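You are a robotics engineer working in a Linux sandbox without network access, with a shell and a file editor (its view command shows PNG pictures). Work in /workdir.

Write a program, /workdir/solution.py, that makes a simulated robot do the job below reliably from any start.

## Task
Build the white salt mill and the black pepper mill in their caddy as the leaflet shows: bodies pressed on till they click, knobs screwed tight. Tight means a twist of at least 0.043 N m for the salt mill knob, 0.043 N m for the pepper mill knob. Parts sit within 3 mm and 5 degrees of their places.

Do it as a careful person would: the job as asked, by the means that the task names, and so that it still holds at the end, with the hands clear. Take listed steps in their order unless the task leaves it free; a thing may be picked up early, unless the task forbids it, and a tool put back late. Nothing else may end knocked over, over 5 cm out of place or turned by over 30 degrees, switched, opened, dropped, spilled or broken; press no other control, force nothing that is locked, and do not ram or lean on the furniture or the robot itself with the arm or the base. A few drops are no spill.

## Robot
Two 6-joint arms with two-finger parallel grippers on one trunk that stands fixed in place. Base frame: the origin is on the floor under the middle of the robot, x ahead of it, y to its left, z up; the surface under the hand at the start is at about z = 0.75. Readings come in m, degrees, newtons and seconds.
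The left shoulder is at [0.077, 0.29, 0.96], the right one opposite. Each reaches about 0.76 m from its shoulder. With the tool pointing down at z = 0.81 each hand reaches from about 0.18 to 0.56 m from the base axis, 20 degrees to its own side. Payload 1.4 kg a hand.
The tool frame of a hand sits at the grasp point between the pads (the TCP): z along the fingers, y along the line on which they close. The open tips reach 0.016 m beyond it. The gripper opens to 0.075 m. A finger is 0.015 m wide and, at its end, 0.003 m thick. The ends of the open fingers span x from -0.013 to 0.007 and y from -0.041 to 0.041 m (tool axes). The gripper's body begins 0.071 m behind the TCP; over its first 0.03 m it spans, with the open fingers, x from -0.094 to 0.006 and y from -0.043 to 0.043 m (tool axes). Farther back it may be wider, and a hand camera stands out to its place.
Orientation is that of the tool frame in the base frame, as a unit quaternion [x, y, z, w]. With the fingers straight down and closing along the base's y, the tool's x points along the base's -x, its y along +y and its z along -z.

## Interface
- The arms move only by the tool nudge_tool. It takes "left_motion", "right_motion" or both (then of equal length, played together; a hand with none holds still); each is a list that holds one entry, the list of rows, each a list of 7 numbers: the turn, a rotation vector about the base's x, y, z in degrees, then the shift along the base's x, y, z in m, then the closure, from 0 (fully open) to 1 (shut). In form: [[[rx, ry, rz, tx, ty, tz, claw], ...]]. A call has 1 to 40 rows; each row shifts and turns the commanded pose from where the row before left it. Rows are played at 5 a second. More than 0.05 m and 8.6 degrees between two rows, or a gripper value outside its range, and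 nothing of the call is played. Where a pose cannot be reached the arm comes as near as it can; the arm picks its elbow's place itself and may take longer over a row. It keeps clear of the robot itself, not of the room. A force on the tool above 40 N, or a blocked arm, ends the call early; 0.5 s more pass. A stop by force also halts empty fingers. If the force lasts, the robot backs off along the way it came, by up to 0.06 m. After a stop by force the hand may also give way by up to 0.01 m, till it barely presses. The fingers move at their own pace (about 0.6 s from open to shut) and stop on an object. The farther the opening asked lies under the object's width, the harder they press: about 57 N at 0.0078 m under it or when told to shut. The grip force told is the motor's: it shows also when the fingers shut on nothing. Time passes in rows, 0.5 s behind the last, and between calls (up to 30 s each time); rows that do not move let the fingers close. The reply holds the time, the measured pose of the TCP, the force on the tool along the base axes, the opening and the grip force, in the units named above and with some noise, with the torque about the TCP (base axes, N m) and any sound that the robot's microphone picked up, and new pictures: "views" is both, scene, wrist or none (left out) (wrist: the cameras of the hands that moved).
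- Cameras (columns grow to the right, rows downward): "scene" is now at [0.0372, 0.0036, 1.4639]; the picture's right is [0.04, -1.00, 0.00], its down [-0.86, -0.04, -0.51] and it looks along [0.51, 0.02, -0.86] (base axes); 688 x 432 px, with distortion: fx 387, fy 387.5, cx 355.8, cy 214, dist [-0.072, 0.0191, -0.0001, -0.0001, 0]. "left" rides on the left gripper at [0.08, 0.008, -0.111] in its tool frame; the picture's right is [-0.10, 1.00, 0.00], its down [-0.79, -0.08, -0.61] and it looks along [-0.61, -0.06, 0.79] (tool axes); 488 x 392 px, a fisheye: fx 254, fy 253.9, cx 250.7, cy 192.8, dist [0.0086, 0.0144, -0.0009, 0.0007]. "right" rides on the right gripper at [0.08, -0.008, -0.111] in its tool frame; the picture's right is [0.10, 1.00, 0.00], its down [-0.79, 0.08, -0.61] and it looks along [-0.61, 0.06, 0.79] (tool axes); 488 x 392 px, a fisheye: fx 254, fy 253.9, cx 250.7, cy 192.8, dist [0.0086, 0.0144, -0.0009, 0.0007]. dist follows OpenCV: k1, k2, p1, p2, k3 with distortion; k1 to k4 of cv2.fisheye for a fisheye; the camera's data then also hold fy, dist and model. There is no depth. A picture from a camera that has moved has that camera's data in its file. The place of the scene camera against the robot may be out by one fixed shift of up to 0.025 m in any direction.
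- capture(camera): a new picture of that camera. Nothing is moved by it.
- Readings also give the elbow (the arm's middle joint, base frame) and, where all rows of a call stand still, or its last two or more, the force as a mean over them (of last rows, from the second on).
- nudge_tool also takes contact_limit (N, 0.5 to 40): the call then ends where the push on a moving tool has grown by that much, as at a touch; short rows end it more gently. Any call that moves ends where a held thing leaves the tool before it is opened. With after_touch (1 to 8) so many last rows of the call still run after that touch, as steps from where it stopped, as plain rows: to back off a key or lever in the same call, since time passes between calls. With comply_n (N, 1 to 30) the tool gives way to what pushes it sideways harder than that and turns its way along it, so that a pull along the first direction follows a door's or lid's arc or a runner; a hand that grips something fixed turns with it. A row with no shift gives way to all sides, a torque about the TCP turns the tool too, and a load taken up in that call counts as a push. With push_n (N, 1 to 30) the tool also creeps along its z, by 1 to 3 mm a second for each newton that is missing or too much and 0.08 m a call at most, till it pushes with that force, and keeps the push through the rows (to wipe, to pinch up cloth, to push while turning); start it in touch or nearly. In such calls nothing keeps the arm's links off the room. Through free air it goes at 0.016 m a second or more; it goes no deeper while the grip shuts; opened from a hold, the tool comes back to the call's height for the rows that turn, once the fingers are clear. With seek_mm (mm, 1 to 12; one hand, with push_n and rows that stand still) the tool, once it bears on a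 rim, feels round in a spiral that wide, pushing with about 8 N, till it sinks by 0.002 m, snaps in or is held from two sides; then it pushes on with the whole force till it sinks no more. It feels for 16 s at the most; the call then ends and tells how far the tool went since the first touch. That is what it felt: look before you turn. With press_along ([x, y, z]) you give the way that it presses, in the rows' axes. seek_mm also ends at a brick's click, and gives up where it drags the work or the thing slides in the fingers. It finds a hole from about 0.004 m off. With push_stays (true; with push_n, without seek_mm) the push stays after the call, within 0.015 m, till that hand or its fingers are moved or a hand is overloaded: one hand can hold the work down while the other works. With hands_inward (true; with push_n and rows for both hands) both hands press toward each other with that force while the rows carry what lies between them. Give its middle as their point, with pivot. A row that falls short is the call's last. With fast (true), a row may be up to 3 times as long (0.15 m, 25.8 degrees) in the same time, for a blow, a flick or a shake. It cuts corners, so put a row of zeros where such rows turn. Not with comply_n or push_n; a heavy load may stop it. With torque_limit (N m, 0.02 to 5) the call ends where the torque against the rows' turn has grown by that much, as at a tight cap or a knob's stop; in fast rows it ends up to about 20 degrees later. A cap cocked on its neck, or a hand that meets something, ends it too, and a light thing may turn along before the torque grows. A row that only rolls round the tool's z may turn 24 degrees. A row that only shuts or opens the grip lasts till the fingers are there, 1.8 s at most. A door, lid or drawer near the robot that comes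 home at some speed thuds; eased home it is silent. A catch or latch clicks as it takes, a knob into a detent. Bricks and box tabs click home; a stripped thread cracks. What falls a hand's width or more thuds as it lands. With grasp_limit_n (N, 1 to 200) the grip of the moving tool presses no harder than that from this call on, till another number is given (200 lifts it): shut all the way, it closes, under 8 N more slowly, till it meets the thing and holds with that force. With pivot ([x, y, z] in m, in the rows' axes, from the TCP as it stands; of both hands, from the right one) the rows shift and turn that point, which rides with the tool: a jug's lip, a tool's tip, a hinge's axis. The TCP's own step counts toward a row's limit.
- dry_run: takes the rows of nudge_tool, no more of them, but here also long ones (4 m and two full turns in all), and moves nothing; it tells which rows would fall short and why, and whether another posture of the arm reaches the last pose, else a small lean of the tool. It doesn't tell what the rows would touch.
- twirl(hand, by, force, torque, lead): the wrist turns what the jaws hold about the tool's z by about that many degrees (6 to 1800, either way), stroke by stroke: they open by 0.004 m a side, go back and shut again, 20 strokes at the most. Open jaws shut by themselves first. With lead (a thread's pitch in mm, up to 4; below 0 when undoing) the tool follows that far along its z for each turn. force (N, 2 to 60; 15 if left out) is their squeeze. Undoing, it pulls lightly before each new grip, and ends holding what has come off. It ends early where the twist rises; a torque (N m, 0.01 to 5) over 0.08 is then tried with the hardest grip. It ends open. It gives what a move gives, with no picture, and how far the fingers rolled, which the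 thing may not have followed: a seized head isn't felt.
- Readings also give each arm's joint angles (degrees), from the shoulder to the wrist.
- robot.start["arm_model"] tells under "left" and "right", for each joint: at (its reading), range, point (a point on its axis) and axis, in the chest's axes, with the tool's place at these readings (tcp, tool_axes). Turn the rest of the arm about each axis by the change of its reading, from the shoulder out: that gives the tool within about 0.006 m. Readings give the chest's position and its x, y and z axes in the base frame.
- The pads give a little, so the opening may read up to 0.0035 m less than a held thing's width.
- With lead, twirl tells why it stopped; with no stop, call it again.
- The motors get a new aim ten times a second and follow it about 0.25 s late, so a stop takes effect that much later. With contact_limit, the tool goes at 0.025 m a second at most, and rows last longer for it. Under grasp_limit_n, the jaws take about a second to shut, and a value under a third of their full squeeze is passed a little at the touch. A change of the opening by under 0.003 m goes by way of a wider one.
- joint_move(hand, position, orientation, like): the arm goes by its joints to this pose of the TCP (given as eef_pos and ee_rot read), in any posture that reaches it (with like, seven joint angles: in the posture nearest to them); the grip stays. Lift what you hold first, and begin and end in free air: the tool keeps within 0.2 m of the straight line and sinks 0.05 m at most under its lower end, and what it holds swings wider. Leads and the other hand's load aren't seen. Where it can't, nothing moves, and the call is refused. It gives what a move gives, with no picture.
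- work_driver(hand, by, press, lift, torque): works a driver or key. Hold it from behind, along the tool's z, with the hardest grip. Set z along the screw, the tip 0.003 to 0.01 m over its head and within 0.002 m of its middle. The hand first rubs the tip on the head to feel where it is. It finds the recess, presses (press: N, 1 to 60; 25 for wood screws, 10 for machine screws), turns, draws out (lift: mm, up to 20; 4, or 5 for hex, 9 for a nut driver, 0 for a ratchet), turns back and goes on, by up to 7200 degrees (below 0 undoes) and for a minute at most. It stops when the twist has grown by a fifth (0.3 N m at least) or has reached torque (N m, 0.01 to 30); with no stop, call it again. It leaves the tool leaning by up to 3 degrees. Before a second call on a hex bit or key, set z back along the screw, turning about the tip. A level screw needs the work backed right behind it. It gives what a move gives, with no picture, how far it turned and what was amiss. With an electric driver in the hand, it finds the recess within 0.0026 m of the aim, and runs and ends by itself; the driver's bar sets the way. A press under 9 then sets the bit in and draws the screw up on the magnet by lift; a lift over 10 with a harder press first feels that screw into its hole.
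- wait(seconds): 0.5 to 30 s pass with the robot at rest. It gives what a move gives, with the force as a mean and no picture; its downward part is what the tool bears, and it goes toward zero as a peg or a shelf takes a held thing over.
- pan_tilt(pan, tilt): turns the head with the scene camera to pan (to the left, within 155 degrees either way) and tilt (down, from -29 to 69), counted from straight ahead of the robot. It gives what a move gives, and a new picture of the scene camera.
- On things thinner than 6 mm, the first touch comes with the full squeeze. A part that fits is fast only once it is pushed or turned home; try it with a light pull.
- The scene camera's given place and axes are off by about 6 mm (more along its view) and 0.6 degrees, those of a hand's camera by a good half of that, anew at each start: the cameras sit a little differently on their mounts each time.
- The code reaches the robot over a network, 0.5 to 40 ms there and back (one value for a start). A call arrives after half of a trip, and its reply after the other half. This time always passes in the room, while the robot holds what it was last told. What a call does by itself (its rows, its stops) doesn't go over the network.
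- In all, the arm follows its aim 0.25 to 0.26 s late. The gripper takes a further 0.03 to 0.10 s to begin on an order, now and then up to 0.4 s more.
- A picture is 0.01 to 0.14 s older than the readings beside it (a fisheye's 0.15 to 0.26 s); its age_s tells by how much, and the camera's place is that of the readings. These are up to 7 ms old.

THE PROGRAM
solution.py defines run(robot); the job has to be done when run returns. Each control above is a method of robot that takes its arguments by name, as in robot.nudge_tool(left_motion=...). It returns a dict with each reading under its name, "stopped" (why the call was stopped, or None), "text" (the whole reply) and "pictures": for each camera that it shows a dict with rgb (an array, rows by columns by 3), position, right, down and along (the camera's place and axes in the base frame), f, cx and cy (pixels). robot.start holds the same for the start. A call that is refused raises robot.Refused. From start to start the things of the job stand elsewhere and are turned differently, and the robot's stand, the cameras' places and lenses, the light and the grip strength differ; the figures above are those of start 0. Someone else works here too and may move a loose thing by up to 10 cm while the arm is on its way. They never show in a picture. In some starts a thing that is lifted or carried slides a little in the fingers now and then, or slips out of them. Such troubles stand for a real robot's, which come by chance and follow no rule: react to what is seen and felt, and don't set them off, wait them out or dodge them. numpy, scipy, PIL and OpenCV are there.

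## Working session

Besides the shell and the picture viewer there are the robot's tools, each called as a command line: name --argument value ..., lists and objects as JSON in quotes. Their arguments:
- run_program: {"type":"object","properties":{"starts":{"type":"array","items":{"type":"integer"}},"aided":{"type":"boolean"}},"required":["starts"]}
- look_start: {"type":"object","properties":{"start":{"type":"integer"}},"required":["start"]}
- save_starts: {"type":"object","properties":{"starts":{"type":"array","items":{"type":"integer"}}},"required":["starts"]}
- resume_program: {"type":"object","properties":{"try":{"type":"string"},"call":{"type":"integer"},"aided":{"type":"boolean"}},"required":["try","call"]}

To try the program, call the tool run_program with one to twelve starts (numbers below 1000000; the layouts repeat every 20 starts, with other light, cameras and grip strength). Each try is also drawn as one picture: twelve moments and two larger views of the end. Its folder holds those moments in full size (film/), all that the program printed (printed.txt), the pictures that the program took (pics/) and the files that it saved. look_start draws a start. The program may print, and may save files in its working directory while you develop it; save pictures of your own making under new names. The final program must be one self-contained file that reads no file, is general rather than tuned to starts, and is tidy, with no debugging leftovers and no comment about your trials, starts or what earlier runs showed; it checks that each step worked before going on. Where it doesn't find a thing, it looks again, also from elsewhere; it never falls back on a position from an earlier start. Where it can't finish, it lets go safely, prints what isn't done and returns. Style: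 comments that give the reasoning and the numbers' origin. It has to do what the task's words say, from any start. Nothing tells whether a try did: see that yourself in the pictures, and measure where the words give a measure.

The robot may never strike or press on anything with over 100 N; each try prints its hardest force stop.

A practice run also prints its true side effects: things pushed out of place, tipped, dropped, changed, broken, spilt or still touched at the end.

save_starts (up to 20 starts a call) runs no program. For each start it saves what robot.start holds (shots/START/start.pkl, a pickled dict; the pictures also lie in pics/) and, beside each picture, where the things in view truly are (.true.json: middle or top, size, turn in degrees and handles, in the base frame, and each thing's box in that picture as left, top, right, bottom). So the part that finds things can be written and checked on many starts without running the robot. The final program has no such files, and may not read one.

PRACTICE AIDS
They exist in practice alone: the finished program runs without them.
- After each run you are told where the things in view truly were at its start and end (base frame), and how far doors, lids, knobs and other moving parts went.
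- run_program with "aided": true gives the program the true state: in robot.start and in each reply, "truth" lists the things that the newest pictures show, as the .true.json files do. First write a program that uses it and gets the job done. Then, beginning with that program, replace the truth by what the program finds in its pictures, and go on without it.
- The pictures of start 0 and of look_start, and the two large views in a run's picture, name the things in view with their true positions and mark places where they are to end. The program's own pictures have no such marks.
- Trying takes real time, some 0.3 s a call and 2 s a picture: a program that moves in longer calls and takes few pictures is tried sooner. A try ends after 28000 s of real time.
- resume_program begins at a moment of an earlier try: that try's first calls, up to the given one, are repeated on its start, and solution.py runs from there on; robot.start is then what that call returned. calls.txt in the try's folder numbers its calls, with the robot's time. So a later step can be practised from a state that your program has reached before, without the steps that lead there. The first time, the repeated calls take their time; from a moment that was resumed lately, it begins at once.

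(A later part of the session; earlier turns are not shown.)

```bash
cd /workdir; cat dev/lib.py dev/expbase.py dev/jobs.py dev/mock.py tmp/feas.py; cat dev/exp11.py; cat mkblob.py show.py zoom.py
```

```text
# loads the sources into this namespace, with dev helpers
import glob,pickle,time,sys,os
for _f in sorted(glob.glob('/workdir/src/p[0-9]*.py')): exec(compile(open(_f).read(),_f,'exec'))
np.set_printoptions(precision=2,suppress=True,linewidth=200)
def draw(view,things,solids,scale=2,mask=True):
    im=cv2.resize(view.rgb[...,::-1],None,fx=scale,fy=scale,interpolation=cv2.INTER_CUBIC)
    for t in things:
        p,R=t.pose()
        for q in view.project(outline(view,t.shape,p,R,solids,gap=max(.5,4/scale))[0]@R.T+p):
            x,y=np.round((q+.5)*scale-.5).astype(int);im[y,x]=(0,255,0)
    if mask:
        m=cv2.resize(view.free,None,fx=scale,fy=scale,interpolation=cv2.INTER_NEAREST);im[cv2.morphologyEx(m,cv2.MORPH_GRADIENT,np.ones((2,2)))>0]=(255,0,255)
    return im
def grid(ims,c):
    ims=list(ims)+[ims[0]*0]*(-len(ims)%c)
    return np.vstack([np.hstack(ims[i:i+c]) for i in range(0,len(ims),c)])
class Fixed:
    def __init__(s,p,R,kind=None): s.pp=(p,R);s.shape=SHAPES.get(kind)
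    def pose(s): return s.pp
def shot_view(sh):
    v=View(sh['pic'],Fixed(*sh['cam']));v.free=sh['free'];return v
def shot_things(sh): return {n:Fixed(*p,n.split()[-1]) for n,p in sh['things'].items()}
def shot_image(sh,scale=2,overlay=True):
    v=shot_view(sh);T=shot_things(sh).values()
    im=draw(v,T if overlay else [],[(t.shape,*t.pose()) for t in T],scale,mask=overlay);cv2.putText(im,str(sh['call']),(10,30),0,1,(0,255,255),2);return im

import pickle, time, base64, zlib
np.set_printoptions(precision=1,suppress=True,linewidth=200)
def _reg():
    import types,sys
    m=types.ModuleType(__name__);m.__dict__.update(globals());sys.modules[__name__]=m
class Lab(Hands):
    def __init__(s,robot):
        _reg();super().__init__(robot);s.log=[robot.start];s.calls=0;s.truth={};s.marks=[];s.shots=[]
        s.L,s.R=s.arms['left'],s.arms['right']
    def __getstate__(s): return {k:v for k,v in s.__dict__.items() if k not in('robot','log','view','reply','shots','clutter')}
    def call(s,tool,**a):
        r=super().call(tool,**a);s.calls+=1;s.log.append(dict(r,tool=tool,args=a));s.note(r)
        extra=[l for l in r['text'].split('\n') if l and not l.startswith(('left_','right_','time','chest','head pan','left joints','right joints','pictures'))]
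        if r['stopped'] or extra: print('   >>',s.calls,r['stopped'],extra)
        return r
    def note(s,r):
        for t in r.get('truth',[]):
            n=t['name']
            if n=='mill spring' and hasattr(s,'T'):
                n=min((k for k in s.T if 'spring' in k),key=lambda k:np.linalg.norm(s.T[k].pose()[0]-t['centre']))
            elif n=='mill spring': n=('salt' if t['centre'][1]>s.split else 'pepper')+' spring'
            elif n.split()[0] in('salt','pepper'): n=n.split()[0]+' '+n.split()[-1]
            elif n in('mill caddy','shaft holder'): n=n.split()[-1]
            else: continue
            s.truth[n]=dict(t,call=s.calls)
    def init_truth(s):
        s.T={}
        for n,t in s.truth.items():
            k=n.split()[-1];th=Thing(s.belief,k,n.split()[0] if ' ' in n else None)
            th.attach(None,[*t['centre'][:2],t['foot_top_z'][0]],rz(t['yaw']*DEG),spread(np.array([.6,.6,0]),np.array([0,0,.5 if k in('caddy','holder') else 0])))
            s.things.append(th);s.T[n]=th
    def mark(s,name):
        print('MARK',name,s.calls,s.reply['time']);pickle.dump(s,open(f'state_{s.calls}.pkl','wb'))
    def save(s): pickle.dump(s.log,open('log.pkl','wb'));pickle.dump(s.shots,open('shots.pkl','wb'))
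    watch=();feeding=True
    def see(s,a):
        p0,R0=a.pose();sup=super().see(a);p1,R1=a.pose();tell=s.watch
        print(' look',s.calls,a.name[0],(p1-p0)*1000,turn_vector(R1@R0.T)/DEG,'lag%.1f'%(a.lag()/DEG),' '.join('%s:%d'%(t.name[:1]+t.kind[:2],v*100) for t,v in sup.items() if v<.45 or t in tell))
        s.shots.append(dict(call=s.calls,hand=a.name,pic=s.reply['pictures'][a.name],cam=a.camera.pose(),tool=a.pose(),opening=a.opening,things={t.name:t.pose() for t in s.things},truth=dict(s.truth),free=s.view.free))
        for t in tell: s.tell(t)
        if s.feeding: s.feed()
        return sup
    def feed(s):
        b=s.belief
        for t in s.things:
            u=s.truth[t.name]
            if u['call']!=s.calls or t.kind in('caddy','holder') or t.kind=='spring' and hasattr(t,'home'): continue
            p,R=t.pose();c=p+R[:,2]*(t.shape.height/2-.0001);e=np.array(u['centre'])-c
            G=t.twists();H=G[:3]-skew(c)@G[3:];S=H@b.P@H.T
            if np.trace(S)<.0006**2 and np.abs(e).max()<.0009: continue
            if e@np.linalg.solve(S+np.eye(3)*.0004**2,e)>14:
                print('    loosen',t.name,e*1000)
                if isinstance(t.parent,Arm): b.loosen(t.parent.drift,Arm.DRIFT*2)
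                b.loosen(t.block,np.r_[np.ones(3)*np.linalg.norm(e)*(.3 if t.parent else 1),0,0,0]);S=H@b.P@H.T
            K=b.P@H.T@np.linalg.inv(S+np.eye(3)*.00035**2);b.x+=K@e;b.P-=K@H@b.P;b.P=(b.P+b.P.T)/2
    def special(s,a,rows,**k):
        p0=a.read_pose[0];r=s.call('nudge_tool',**{a.name+'_motion':[rows]},**k);print('    moved',(a.read_pose[0]-p0)*1000,'aim was',(a.aim[0]-p0)*1000,'force',a.force,'t',r['time']);return r
    def lag(s,a,tag=''): print('    lag',tag,(inverse(a.side,*a.aim)-a.q)/DEG,(a.aim[0]-a.read_pose[0])*1000)
    def dry(s,a): s.calls+=1;print('    dry',s.robot.dry_run(**{a.name+'_motion':[a.still(1)]})['text'][:600])
    def tell(s,t):
        p,R=t.pose();c=p+R[:,2]*t.shape.height/2;u=s.truth[t.name]
        print('   ',t.name,'true',np.array(u['centre'])*1000,'tilt',u['tilt'],'yaw',u['yaw'],'| err',(c-u['centre'])*1000,'tilt %.1f'%(np.arccos(min(1,R[2,2]))/DEG),'' if u['call']==s.calls else 'OLD')
    def steer(s,*a,**k):
        c=s.calls;m=super().steer(*a,**k);print('  steer',s.calls-c,m[:3]*1000,m[3:]/DEG);return m
    def well(s,mill,z=0):
        p,R=s.T['caddy'].pose();sh=SHAPES['caddy'];return p+R@[*sh.wells[int(mill=='pepper')],sh.floor+z]
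    def put_stand(s,t,mill,turns=SPINS):
        part=PARTS[t.kind];own=[u for u in s.things if getattr(u,'home',None)==mill]+[s.T['caddy']]
        return Stand(s.well(mill,part.seat),turns,np.linspace(part.low,part.high,4),part.width+.012,s.room(own+[t]),Room(s.clutter,own))
    def plan(s,t,mill,leans=LEANS,arms=None):
        pick,put=s.pick_stand(t),s.put_stand(t,mill);res=[]
        for a in arms or s.arms.values():
            for lean in leans:
                g=grip_on(t.kind,lean);c1,c2=pick.costs(a,g),put.costs(a,g);res.append((c1.min()+c2.min()+.3*(lean/(40*DEG))**2,len(res),a,lean,g,c1.argmin(),c2.argmin()))
        c,_,a,lean,g,i,j=min(res);print('plan',t.name,a.name,'lean %.0f cost %.1f'%(lean/DEG,c),YAWS[[i,j]]/DEG);assert c<99
        return a,g,SPINS[i],tool_at(g,np.zeros(3),SPINS[j])[1]
    def begin(s):
        s.split=0.;s.note(s.robot.start);s.clutter[Room.cell(np.array([.79,0]))[0]:]=1.1
        for a in(s.L,s.R): s.play(a,a.rows([a.posture_for(REST*[1,a.side,1],DOWN)]));a.resting=True
        s.note(s.robot.capture(camera='scene'));s.calls+=1;print(len(s.truth),'things');s.init_truth()
        for a in(s.L,s.R):
            for p,az,lean in(((.40,.15,.98),0,10),((.38,.08,.95),50,0),((.5,.2,.95),-30,25)):
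                p=np.array(p)*[1,a.side,1];d=p-shoulder(a.side);s.look(a,s.way_to(a,p,attitude(np.arctan2(d[1],d[0])+az*DEG*a.side,lean*DEG)))
def load(robot,blob):
    _reg();s=pickle.loads(zlib.decompress(base64.b64decode(blob)));s.robot=robot;s.reply=robot.start;s.log=[];s.shots=[];s.clutter=np.zeros(Room.CELLS,np.float32);s.clutter[Room.cell(np.array([.79,0]))[0]:]=1.1
    for t in s.things: t.shape=SHAPES[t.kind]
    for a in s.arms.values(): a.__dict__.setdefault('trail',np.zeros((2,6)))
    return s
class Job:
    def __init__(j,s,name,force=25,leans=LEANS):
        j.s=s;j.t=t=s.T[name];j.mill=t.mill;s.watch=[t];j.a,j.grip,spin,j.R0=s.plan(t,t.mill,leans);s.take(j.a,t,j.grip,spin,force);j.o=np.zeros(3)
    def base(j,z):
        s=j.s
        if j.t.kind=='foot': return s.well(j.mill,z)
        f=s.T[j.mill+' foot'].pose()[0]
        if j.t.kind=='shaft' or z<.06: return f+UP*z
        p,R=s.T[j.mill+' shaft'].pose();return p+R[:,2]*(f[2]+min(z,.138)-p[2])/R[2,2]+UP*max(0,z-.138)
    def g(j,z): return lambda:j.s.upright(j.a,j.base(z*MM)+j.o*MM,j.R0)
    def z(j): return (j.t.pose()[0][2]-j.base(0)[2])/MM
    def say(j,tag):
        R=j.t.pose()[1];print('  %s [%d]'%(tag,j.s.calls),(j.t.pose()[0]-j.base(j.z()*MM))[:2]*1000,'z %.1f'%j.z(),'tilt',R[:2,2]/DEG,'F',j.a.force,'lag',(inverse(j.a.side,*j.a.aim)-j.a.q)/DEG)
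    def over(j,z): j.s.look(j.a,j.s.way_to(j.a,*j.g(z)()))
    def line(j,z,step=.01): return j.a.line(*j.g(z)(),step=step)
    def go(j,z,step=.01,look=True):
        r=j.a.rows(j.line(z,step));j.s.look(j.a,r,step>.005) if look else j.s.play(j.a,r);j.say('go %.1f'%z)
    def steer(j,z,across=.5): j.s.steer(j.a,j.g(z),j.t.local()[0],spread(np.array([across,across,1.5]),np.array([1.2,1.2,3])))
    def push(j,z,F,n=4,look=True):
        path=list(j.line(z,.003));a=j.a
        r=a.rows(path+[path[-1]]*n,np.r_[np.zeros(len(path)),np.linspace(0,F,n+1)[1:]],j.t.local()[0]);j.s.look(a,r,False) if look else j.s.play(a,r);j.say('push %.1f %.0fN'%(z,F))
    def relax(j): j.s.play(j.a,j.a.rows([j.a.posture()]))
    def gate(j,z,deep,tries=5):
        for k in range(tries):
            j.go(z+3.5);j.steer(z+3);j.say('aimed');j.go(z-deep,.003)
            if j.z()<z-deep/2: return True
        return False
    def leave(j,seat=None,gap=.012,rise=.04):
        s,a,t=j.s,j.a,j.t;j.relax();s.leave(a,gap);t.home=j.mill
        if seat is not None: t.attach(None,j.base(seat*MM),t.pose()[1] if t.kind=='shaft' else np.eye(3),spread(np.array([1,1,1.5]),2 if t.kind=='shaft' else 0))
        s.look(a,a.rows(a.line(a.pose()[0]+UP*rise,a.pose()[1],step=.012)));s.mark(t.name)
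def foot(s,mill):
    j=Job(s,mill+' foot');j.over(35);j.go(11);j.steer(10,.8);j.go(1,.003,False);j.leave(0)
def shaft(s,mill,offs=()):
    j=Job(s,mill+' shaft',60);j.over(45)
    for o in offs:
        j.o=np.r_[o,0.];print(' offset',o);j.gate(14,5,1)
    j.o=np.zeros(3);assert j.gate(14,5);j.push(3.7,2);j.leave(3.7,.022)
def ring(s,mill):
    j=Job(s,mill+' ring');j.over(152);j.steer(148,1.5);j.go(90,.012);j.steer(90,1.5);j.go(34,.012);j.steer(30,.8);j.go(17,.004);j.push(15,2);j.leave(15,rise=.13)
def spring(s,mill):
    j=Job(s,mill+' spring',12);j.over(155);assert j.gate(138,8);j.go(80,.012);j.steer(80,1);j.go(34,.01);j.leave(27.7,rise=.12)
def twist(j,by,F=1.5,z=None,look=True):
    a=j.a;z=j.z() if z is None else z;path=[]
    for k in range(int(abs(by)/5)):
        j.R0=rz(5*DEG*np.sign(by))@j.R0;path.append(a.posture_for(*j.g(z)()))
    r=a.rows(path,F,j.t.local()[0]);j.s.look(a,r,False) if look else j.s.play(a,r);j.say('twist %d'%by)
def knob_on(s,mill):
    j=Job(s,mill+' knob',25,np.array([0,5,10,15,20,25])*DEG);s.watch=[j.t,s.T[mill+' shaft'],s.T[mill+' head'],s.T[mill+' body']];j.over(160);s.mark('knob over');j.go(142);j.steer(141.5);j.say('aimed');j.go(134,.003);j.push(j.z()-.5,2)
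    return j
# kinematics-only dry run of an experiment: python3 dev/mock.py START
import sys,pickle,json,glob,os
src=open('/workdir/solution.py').read();os.chdir('/workdir/tmp');exec(compile(src,'solution.py','exec'))
st=int(sys.argv[1])
class Mock:
    class Refused(Exception): pass
    def __init__(s):
        s.start=pickle.load(open(f'/workdir/shots/{st}/start.pkl','rb'));s.t=0;s.width=0
        T={}
        for f in glob.glob(f'/workdir/shots/{st}/pics/*.true.json'):
            for t in json.load(open(f))['things']: T[t['name'],tuple(t['centre'])]=t
        s.start['truth']=[t for t in T.values()]
        s.pose={h:[np.array(s.start[h+'_eef_pos']),Rotation.from_quat(s.start[h+'_ee_rot']).as_matrix()] for h in SIDE};s.w={h:.075 for h in SIDE}
    def reply(s):
        r=dict(stopped=None,text='',time=round(s.t,1),pictures=s.start['pictures'],truth=[])
        for h,(p,R) in s.pose.items():
            q=inverse(SIDE[h],p,R);assert leeway(q)>-6*DEG,('reach',h,p,q/DEG)
            a=q/DEG*[-SIDE[h],1,1,1,SIDE[h],SIDE[h]]+[0,0,90,90,90,0]
            r.update({h+'_eef_pos':p,h+'_ee_rot':Rotation.from_matrix(R).as_quat(),h+'_joint angles':np.insert(a,2,0),h+'_grip_width':s.w[h],h+'_grasp_force':0,h+'_force':[0,0,0],h+'_moment':[0,0,0]})
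        return r
    def nudge_tool(s,left_motion=None,right_motion=None,pivot=None,**k):
        for h,m in(('left',left_motion),('right',right_motion)):
            if m:
                assert 1<=len(m[0])<=40;s.t+=.5+.2*len(m[0])
                for row in m[0]:
                    assert np.linalg.norm(row[:3])<=24 and np.linalg.norm(row[3:6])<=.05 and 0<=row[6]<=1
                    s.pose[h][0]=s.pose[h][0]+row[3:6];s.pose[h][1]=turn(np.array(row[:3])*DEG)@s.pose[h][1];s.w[h]=.075*(1-row[6]) if row[6]<1 else s.width
        return s.reply()
    def __getattr__(s,n): return lambda **k:s.reply()
Arm.FRICTION=Arm.FRICTION*0;Arm.BY_LOAD=Arm.BY_LOAD*0;Arm.HANG=Arm.HANG*0
def _see(s,a): s.view=View(s.reply['pictures'][a.name],a.camera);return {}
World.see=_see
Lab.feeding=False
_t=Hands.take
def _take(s,a,t,*x,**k): s.robot.width=PARTS[t.kind].width;_t(s,a,t,*x,**k)
Hands.take=_take
Lab.mark=lambda s,n:print('MARK',n,s.calls,s.reply['time']);Lab.save=lambda s:None
_i=Lab.__init__
def _init(s,r): _i(s,r);s.split=0;s.note(r.start)
Lab.__init__=_init
run(Mock())
exec(open('/workdir/dev/lib.py').read())
import json
RISE={'foot':(2,20,45),'shaft':(0,20,45),'ring':(3,45,90,131),'spring':(3,45,85,118),'body':(-2,45,90,135),'head':(0,25,54),'knob':(-2,12,30)}
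def world(st):
    w=World(type('R',(),dict(start=pickle.load(open(f'shots/{st}/start.pkl','rb')))));T={}
    for f in glob.glob(f'shots/{st}/pics/*.true.json'):
        for t in json.load(open(f))['things']: T[t['name'],tuple(t['centre'])]=t
    w.T={}
    for t in sorted(T.values(),key=lambda t:-t['centre'][1]):
        k=t['name'].split()[-1];m=t['name'].split()[0]
        if k not in SHAPES or 'drive' in t['name']: print('skip',t['name']);continue
        if k=='spring': m='pepper' if 'salt spring' in w.T else 'salt'
        th=Thing(w.belief,k,None if k in('caddy','holder') else m);th.attach(None,[*t['centre'][:2],t['foot_top_z'][0]],rz(t['yaw']*DEG),np.zeros(6));w.things.append(th);w.T[th.name]=th
    return w
if __name__=='__main__':
  for st in map(int,sys.argv[1:]):
    w=world(st);clutter=np.zeros(Room.CELLS,np.float32);out=[];t0=time.time()
    for kind,part in PARTS.items():
        for i,mill in enumerate(('salt','pepper')):
            t=w.T.get(f'{mill} {kind}')
            if not t: continue
            p,R=w.T['caddy'].pose();sh=SHAPES['caddy'];seat=p+R@[*sh.wells[i],sh.floor+part.seat]
            own=[u for u in w.things if u.mill==mill and getattr(u,'home',0)]+[w.T['caddy']]
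            pick=Stand(t.pose()[0],SPINS,(0,.02,.045),min(.075,part.width+.022),Room(clutter,[u for u in w.things if u is not t]))
            put=Stand(seat,SPINS,np.array(RISE[kind])*MM,part.width+.01,Room(clutter,[u for u in w.things if u is not t and u not in own]),Room(clutter,own))
            res=[];ps=[];qs=[]
            for a in w.arms.values():
                for lean in np.arange(-35,46,5):
                    g=grip_on(kind,lean*DEG);c1,c2=pick.costs(a,g),put.costs(a,g);res.append((c1.min()+c2.min()+.3*(lean/40)**2,a.name[0],lean,c1.min(),c2.min()));ps.append(c1.min());qs.append(c2.min())
            b=min(res);out.append('%s%s:'%(mill[0],kind[:2])+('%s%d(%.1f)'%(b[1],b[2],b[0]) if b[0]<99 else 'XX[%.1f,%.1f]'%(min(ps),min(qs))))
            t.attach(None,seat,np.eye(3),np.zeros(6));t.home=1
    print(st,' '.join(out),'%.0fs'%(time.time()-t0))
def yaws(s,mill,tag,a):
    print(tag,s.calls,' '.join('%s %d%s z%.0f t%d'%(k,s.truth[mill+' '+k]['yaw'],'' if s.truth[mill+' '+k]['call']==s.calls else '?',s.truth[mill+' '+k]['centre'][2]*1000,s.truth[mill+' '+k]['tilt']) for k in('knob','shaft','head','body','foot')),'xy',np.array(s.truth[mill+' knob']['centre'][:2])*1000,'F',a.force,'M%.2f'%a.moment[2],'w%.1f'%(a.opening*1000))
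def run(robot):
    s=load(robot,BLOB);j=s.job;a=j.a;t=j.t;s.watch=[];mill='pepper';grip=grip_on('knob',5*DEG);z=.131
    s.feeding=False
    def pose(h,z):
        axis=s.T[mill+' head'].pose()[0]*[1,1,0]+UP*(j.base(0)[2]+z);R=rz(h)@j.R0;R=turn_onto(R@grip[1][:,2],UP)@R
        return axis-R@grip[0],R
    def arc(h0,h1,z): return [a.posture_for(*pose(h,z)) for h in np.linspace(h0,h1,int(abs(h1-h0)/(7*DEG))+2)[1:]]
    try:
        lo,hi=-90*DEG,100*DEG;h=50*DEG
        for k in range(10):
            F=2 if k<7 else 6
            for u,v in zip(np.linspace(h,lo,4),np.linspace(h,lo,4)[1:]) if k>3 else [(h,lo)]:
                s.play(a,a.rows(arc(u,v,z),F,grip[0])+a.still(3),views='wrist');s.note(s.reply);yaws(s,mill,'turned lag6 %.2f'%((inverse(a.side,*a.aim)-a.q)[5]/DEG),a)
            z=(a.pose()[0]+a.pose()[1]@grip[0])[2]-j.base(0)[2]
            s.play(a,a.rows([a.posture()]))
            if a.held: s.leave(a,.009)
            else: a.open_to(a.opening+.009);s.play(a,a.still(1))
            z=s.truth[mill+' knob']['centre'][2]-.0085-j.base(0)[2];t.attach(None,pose(0,z)[0]+pose(0,z)[1]@grip[0],np.eye(3),spread(1,0))
            s.look(a,a.rows(arc(lo,hi,z)));h=hi
            s.steer(a,lambda:pose(hi,z),grip[0],spread(1,3),2)
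            a.open_to(0);s.play(a,a.still(4),grasp_limit_n=25);s.mark('stroke')
        s.mark('turned')
    finally: s.save()
import sys,base64,zlib
open('tmp/blob.py','w').write('BLOB=%r\n'%base64.b64encode(zlib.compress(open(f'runs/{sys.argv[1]}/state_{sys.argv[2]}.pkl','rb').read())))
exec(open('/workdir/dev/lib.py').read())
import argparse
ap=argparse.ArgumentParser();ap.add_argument('run');ap.add_argument('calls',type=int,nargs='*');ap.add_argument('-s',type=int,default=2);ap.add_argument('-c',type=int,default=2);ap.add_argument('--crop');ap.add_argument('--raw',action='store_true');ap.add_argument('-g',type=float,default=1)
a=ap.parse_args();S=pickle.load(open(glob.glob(f'/workdir/runs/{a.run}*/shots.pkl')[0],'rb'));ims=[]
for sh in S:
    if sh['call'] in a.calls:
        im=shot_image(sh,a.s,not a.raw)
        if a.crop: x0,y0,x1,y1=[int(x)*a.s for x in a.crop.split(',')];im=im[y0:y1,x0:x1].copy();cv2.putText(im,str(sh['call']),(10,30),0,1,(0,255,255),2)
        ims.append(((im/255)**a.g*255).astype(np.uint8))
cv2.imwrite('/workdir/tmp/a.png',grid(ims,a.c))
# zoom.py RUN:call:thing ...  -> undistorted close-ups centred on a thing (axis upright)
exec(open('/workdir/dev/lib.py').read())
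import argparse
ap=argparse.ArgumentParser();ap.add_argument('items',nargs='*');ap.add_argument('-c',type=int,default=3);ap.add_argument('-n',type=int,default=440);ap.add_argument('-w',type=float,default=0);ap.add_argument('-z',type=float,default=-1);ap.add_argument('-o',action='store_true');ap.add_argument('-g',type=float,default=1)
a=ap.parse_args();ims=[];C={}
for it in a.items:
    run,calls,name=it.split(':')
    if run not in C: C[run]=pickle.load(open(glob.glob(f'/workdir/runs/{run}*/shots.pkl')[0],'rb'))
    for call in calls.split(','):
      for sh in [s for s in C[run] if s['call']==int(call)]:
        v=shot_view(sh);T=shot_things(sh);t=T[name.replace('_',' ')];p,R=t.pose()
        c=p+R[:,2]*(t.shape.height/2 if a.z<0 else a.z*MM);w=a.w*MM or 2.6*max(t.shape.radius,t.shape.height/2)
        f=unit(c-v.p);x=unit(np.cross(f,R[:,2]));y=np.cross(f,x);s=(np.arange(a.n)+.5)/a.n*w-w/2
        uv=v.project((c+s[None,:,None]*x+s[:,None,None]*y).reshape(-1,3)).reshape(a.n,a.n,2).astype(np.float32)
        im=cv2.remap(v.rgb[...,::-1],uv[...,0],uv[...,1],cv2.INTER_CUBIC);im=((im/255)**a.g*255).astype(np.uint8)
        if a.o:
            for u in T.values():
                P,Q=u.pose();X=outline(v,u.shape,P,Q,[(k.shape,*k.pose()) for k in T.values()],gap=.8)[0]@Q.T+P-v.p
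                X=X/(X@f)[:,None]*np.linalg.norm(c-v.p)
                for i,j in zip((X@x/w+.5)*a.n,(X@y/w+.5)*a.n):
                    if 0<=i<a.n and 0<=j<a.n: im[int(j),int(i)]=(0,255,0)
        cv2.putText(im,'%s:%s el%.0f d%.0f'%(run,call,np.degrees(np.arcsin(-f@R[:,2])),np.linalg.norm(c-v.p)*1000),(5,18),0,.55,(0,255,255),1);ims.append(im)
cv2.imwrite('/workdir/tmp/a.png',grid(ims,min(a.c,len(ims))))
```

View /workdir/start0/pics/000_scene.png

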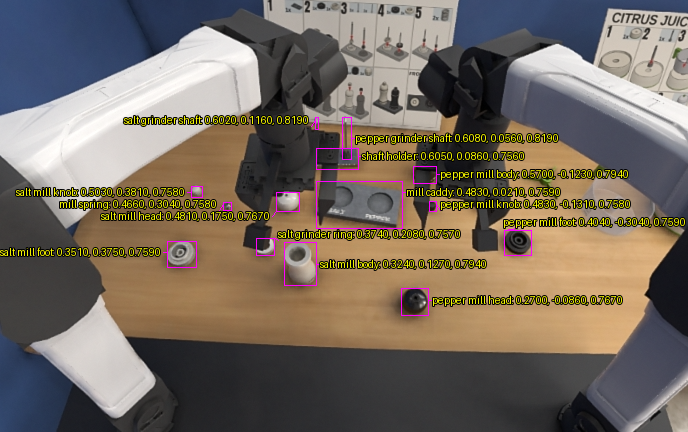

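```bash
cd /workdir; ls runs/014_start4 runs/014_start4/pics | head -30; ls runs/014_start4/pics | grep scene; grep -n "things\|MARK" runs/014_start4/printed.txt | head -30; cat tmp/layouts.py | head -40
```

```text
runs/014_start4:
calls.txt
film
film.png
log.pkl
pics
printed.txt
shots.pkl
solution.py
state_10.pkl
state_104.pkl
state_124.pkl
state_143.pkl
state_157.pkl
state_24.pkl
state_37.pkl
state_63.pkl
state_80.pkl

runs/014_start4/pics:
000_left.json
000_left.png
000_right.json
000_right.png
000_scene.json
000_scene.png
003_scene.json
003_scene.png
004_left.json
004_left.png
000_scene.json
000_scene.png
003_scene.json
003_scene.png
1:16 things
8:MARK begun 10 32.6
26:MARK pepper foot 24 58.4
44:MARK salt foot 37 90.2
86:MARK pepper shaft 63 138.9
110:MARK salt shaft 80 174.0
138:MARK pepper ring 104 230.3
167:MARK salt ring 124 277.4
195:MARK pepper spring 143 324.8
224:MARK salt spring 157 361.8
import json,pickle,cv2
import numpy as np
tiles=[]
allp={}
for s in range(20):
    d=pickle.load(open(f'shots/{s}/start.pkl','rb'))
    seen={}
    for c in ['scene','left','right']:
        for t in json.load(open(f'shots/{s}/pics/000_{c}.true.json'))['things']:
            seen[(t['name'],tuple(t['centre']))]=t
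    im=np.full((300,480,3),255,np.uint8)
    S=400
    P=lambda x,y:(int(240-y*S),int(300-(x-0.05)*S))
    for k,t in seen.items():
        x,y,z=t['centre'];sx,sy,sz=t['size']
        allp.setdefault(t['name'],[]).append((s,x,y,t['yaw'],t['tilt'],t['size']))
        col=(0,0,0) if 'pepper' in t['name'] else (200,0,0) if 'salt' in t['name'] else (0,0,200)
        if sx!=sy:
            a=np.radians(t['yaw']);u=np.array([np.cos(a),np.sin(a)]);v=np.array([-u[1],u[0]])
            pts=[P(*(np.array([x,y])+i*u*sx/2+j*v*sy/2)) for i,j in((1,1),(1,-1),(-1,-1),(-1,1))]
            cv2.polylines(im,[np.array(pts)],True,col)
        else:
            cv2.circle(im,P(x,y),int(sx/2*S),col)
            cv2.putText(im,t['name'].split()[-1][:2],P(x,y-sx/2),0,0.35,col)
    for y in(.3,-.3): cv2.circle(im,P(.06,y),4,(0,150,0),-1); cv2.circle(im,P(.06,y),int(.55*S),(0,200,0),1)
    cv2.putText(im,str(s),(5,20),0,0.6,(0,0,0)); cv2.rectangle(im,(0,0),(479,299),(0,0,0))
    tiles.append(im)
cv2.imwrite('tmp/lay.png',np.vstack([np.hstack(tiles[i*4:i*4+4]) for i in range(5)]))
for n,v in allp.items():
    a=np.array([w[:5] for w in v])
    dl=np.hypot(a[:,1]-.06,a[:,2]-.3);dr=np.hypot(a[:,1]-.06,a[:,2]+.3)
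    print(n,len(v),'x',a[:,1].min(),a[:,1].max(),'y',a[:,2].min(),a[:,2].max(),'tilt',a[:,4].max(),'dmin max',np.minimum(dl,dr).max().round(3),'dl',dl.max().round(3),'dr',dr.max().round(3),set(tuple(w[5]) for w in v))
print(allp['mill caddy'])
```

```bash
cd /workdir; python3 -c "
import cv2
a=cv2.imread('runs/014_start4/pics/003_scene.png');cv2.imwrite('tmp/a.png',cv2.resize(a,None,fx=2,fy=2,interpolation=cv2.INTER_CUBIC))"; python3 tmp/layouts.py | cut -c1-250
```

```text
mill caddy 20 x 0.34 0.553 y -0.242 0.145 tilt 0.0 dmin max 0.544 dl 0.733 dr 0.649 {(0.168, 0.084, 0.018)}
salt mill foot 20 x 0.287 0.682 y -0.027 0.459 tilt 0.0 dmin max 0.667 dl 0.667 dr 0.918 {(0.052, 0.052, 0.019)}
salt grinder shaft 20 x 0.478 0.663 y -0.163 0.235 tilt 0.0 dmin max 0.641 dl 0.712 dr 0.74 {(0.022, 0.022, 0.134)}
salt grinder ring 20 x 0.335 0.695 y 0.079 0.452 tilt 0.0 dmin max 0.638 dl 0.638 dr 0.915 {(0.037, 0.037, 0.014)}
mill spring 38 x 0.295 0.703 y -0.335 0.379 tilt 0.0 dmin max 0.643 dl 0.882 dr 0.83 {(0.013, 0.013, 0.016)}
salt mill head 20 x 0.328 0.659 y -0.109 0.394 tilt 0.0 dmin max 0.616 dl 0.627 dr 0.843 {(0.048, 0.048, 0.034)}
pepper mill foot 20 x 0.309 0.684 y -0.42 0.029 tilt 0.0 dmin max 0.63 dl 0.814 dr 0.63 {(0.052, 0.052, 0.019)}
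pepper grinder shaft 20 x 0.465 0.674 y -0.22 0.176 tilt 0.0 dmin max 0.673 dl 0.756 dr 0.704 {(0.022, 0.022, 0.134)}
pepper grinder ring 20 x 0.395 0.648 y -0.35 0.094 tilt 0.0 dmin max 0.64 dl 0.793 dr 0.64 {(0.037, 0.037, 0.014)}
pepper mill head 20 x 0.27 0.683 y -0.517 0.232 tilt 0.0 dmin max 0.665 dl 0.935 dr 0.772 {(0.048, 0.048, 0.034)}
salt mill body 20 x 0.324 0.633 y -0.08 0.395 tilt 0.0 dmin max 0.581 dl 0.581 dr 0.901 {(0.052, 0.052, 0.088)}
salt mill knob 19 x 0.287 0.66 y -0.005 0.428 tilt 0.0 dmin max 0.649 dl 0.654 dr 0.83 {(0.02, 0.02, 0.017)}
pepper mill body 20 x 0.337 0.734 y -0.413 0.119 tilt 0.0 dmin max 0.674 dl 0.894 dr 0.674 {(0.052, 0.052, 0.088)}
pepper mill knob 19 x 0.324 0.686 y -0.332 0.062 tilt 0.0 dmin max 0.627 dl 0.849 dr 0.627 {(0.02, 0.02, 0.017)}
shaft holder 12 x 0.471 0.654 y -0.192 0.147 tilt 0.0 dmin max 0.647 dl 0.725 dr 0.72 {(0.11, 0.048, 0.012)}
pulp sweep 4 x 0.572 0.622 y -0.506 -0.356 tilt 0.0 dmin max 0.572 dl 0.955 dr 0.572 {(0.078, 0.09, 0.015)}
juicer jug 5 x 0.504 0.554 y -0.623 -0.423 tilt 0.0 dmin max 0.549 dl 1.024 dr 0.549 {(0.161, 0.129, 0.06)}
[(0, 0.483, 0.021, -98.0, 0, [0.168, 0.084, 0.018]), (1, 0.34, -0.107, 167.0, 0, [0.168, 0.084, 0.018]), (2, 0.493, -0.043, -92.0, 0, [0.168, 0.084, 0.018]), (3, 0.553, -0.242, -169.0, 0, [0.168, 0.084, 0.018]), (4, 0.356, -0.012, 177.0, 0, [0.168, 0
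```

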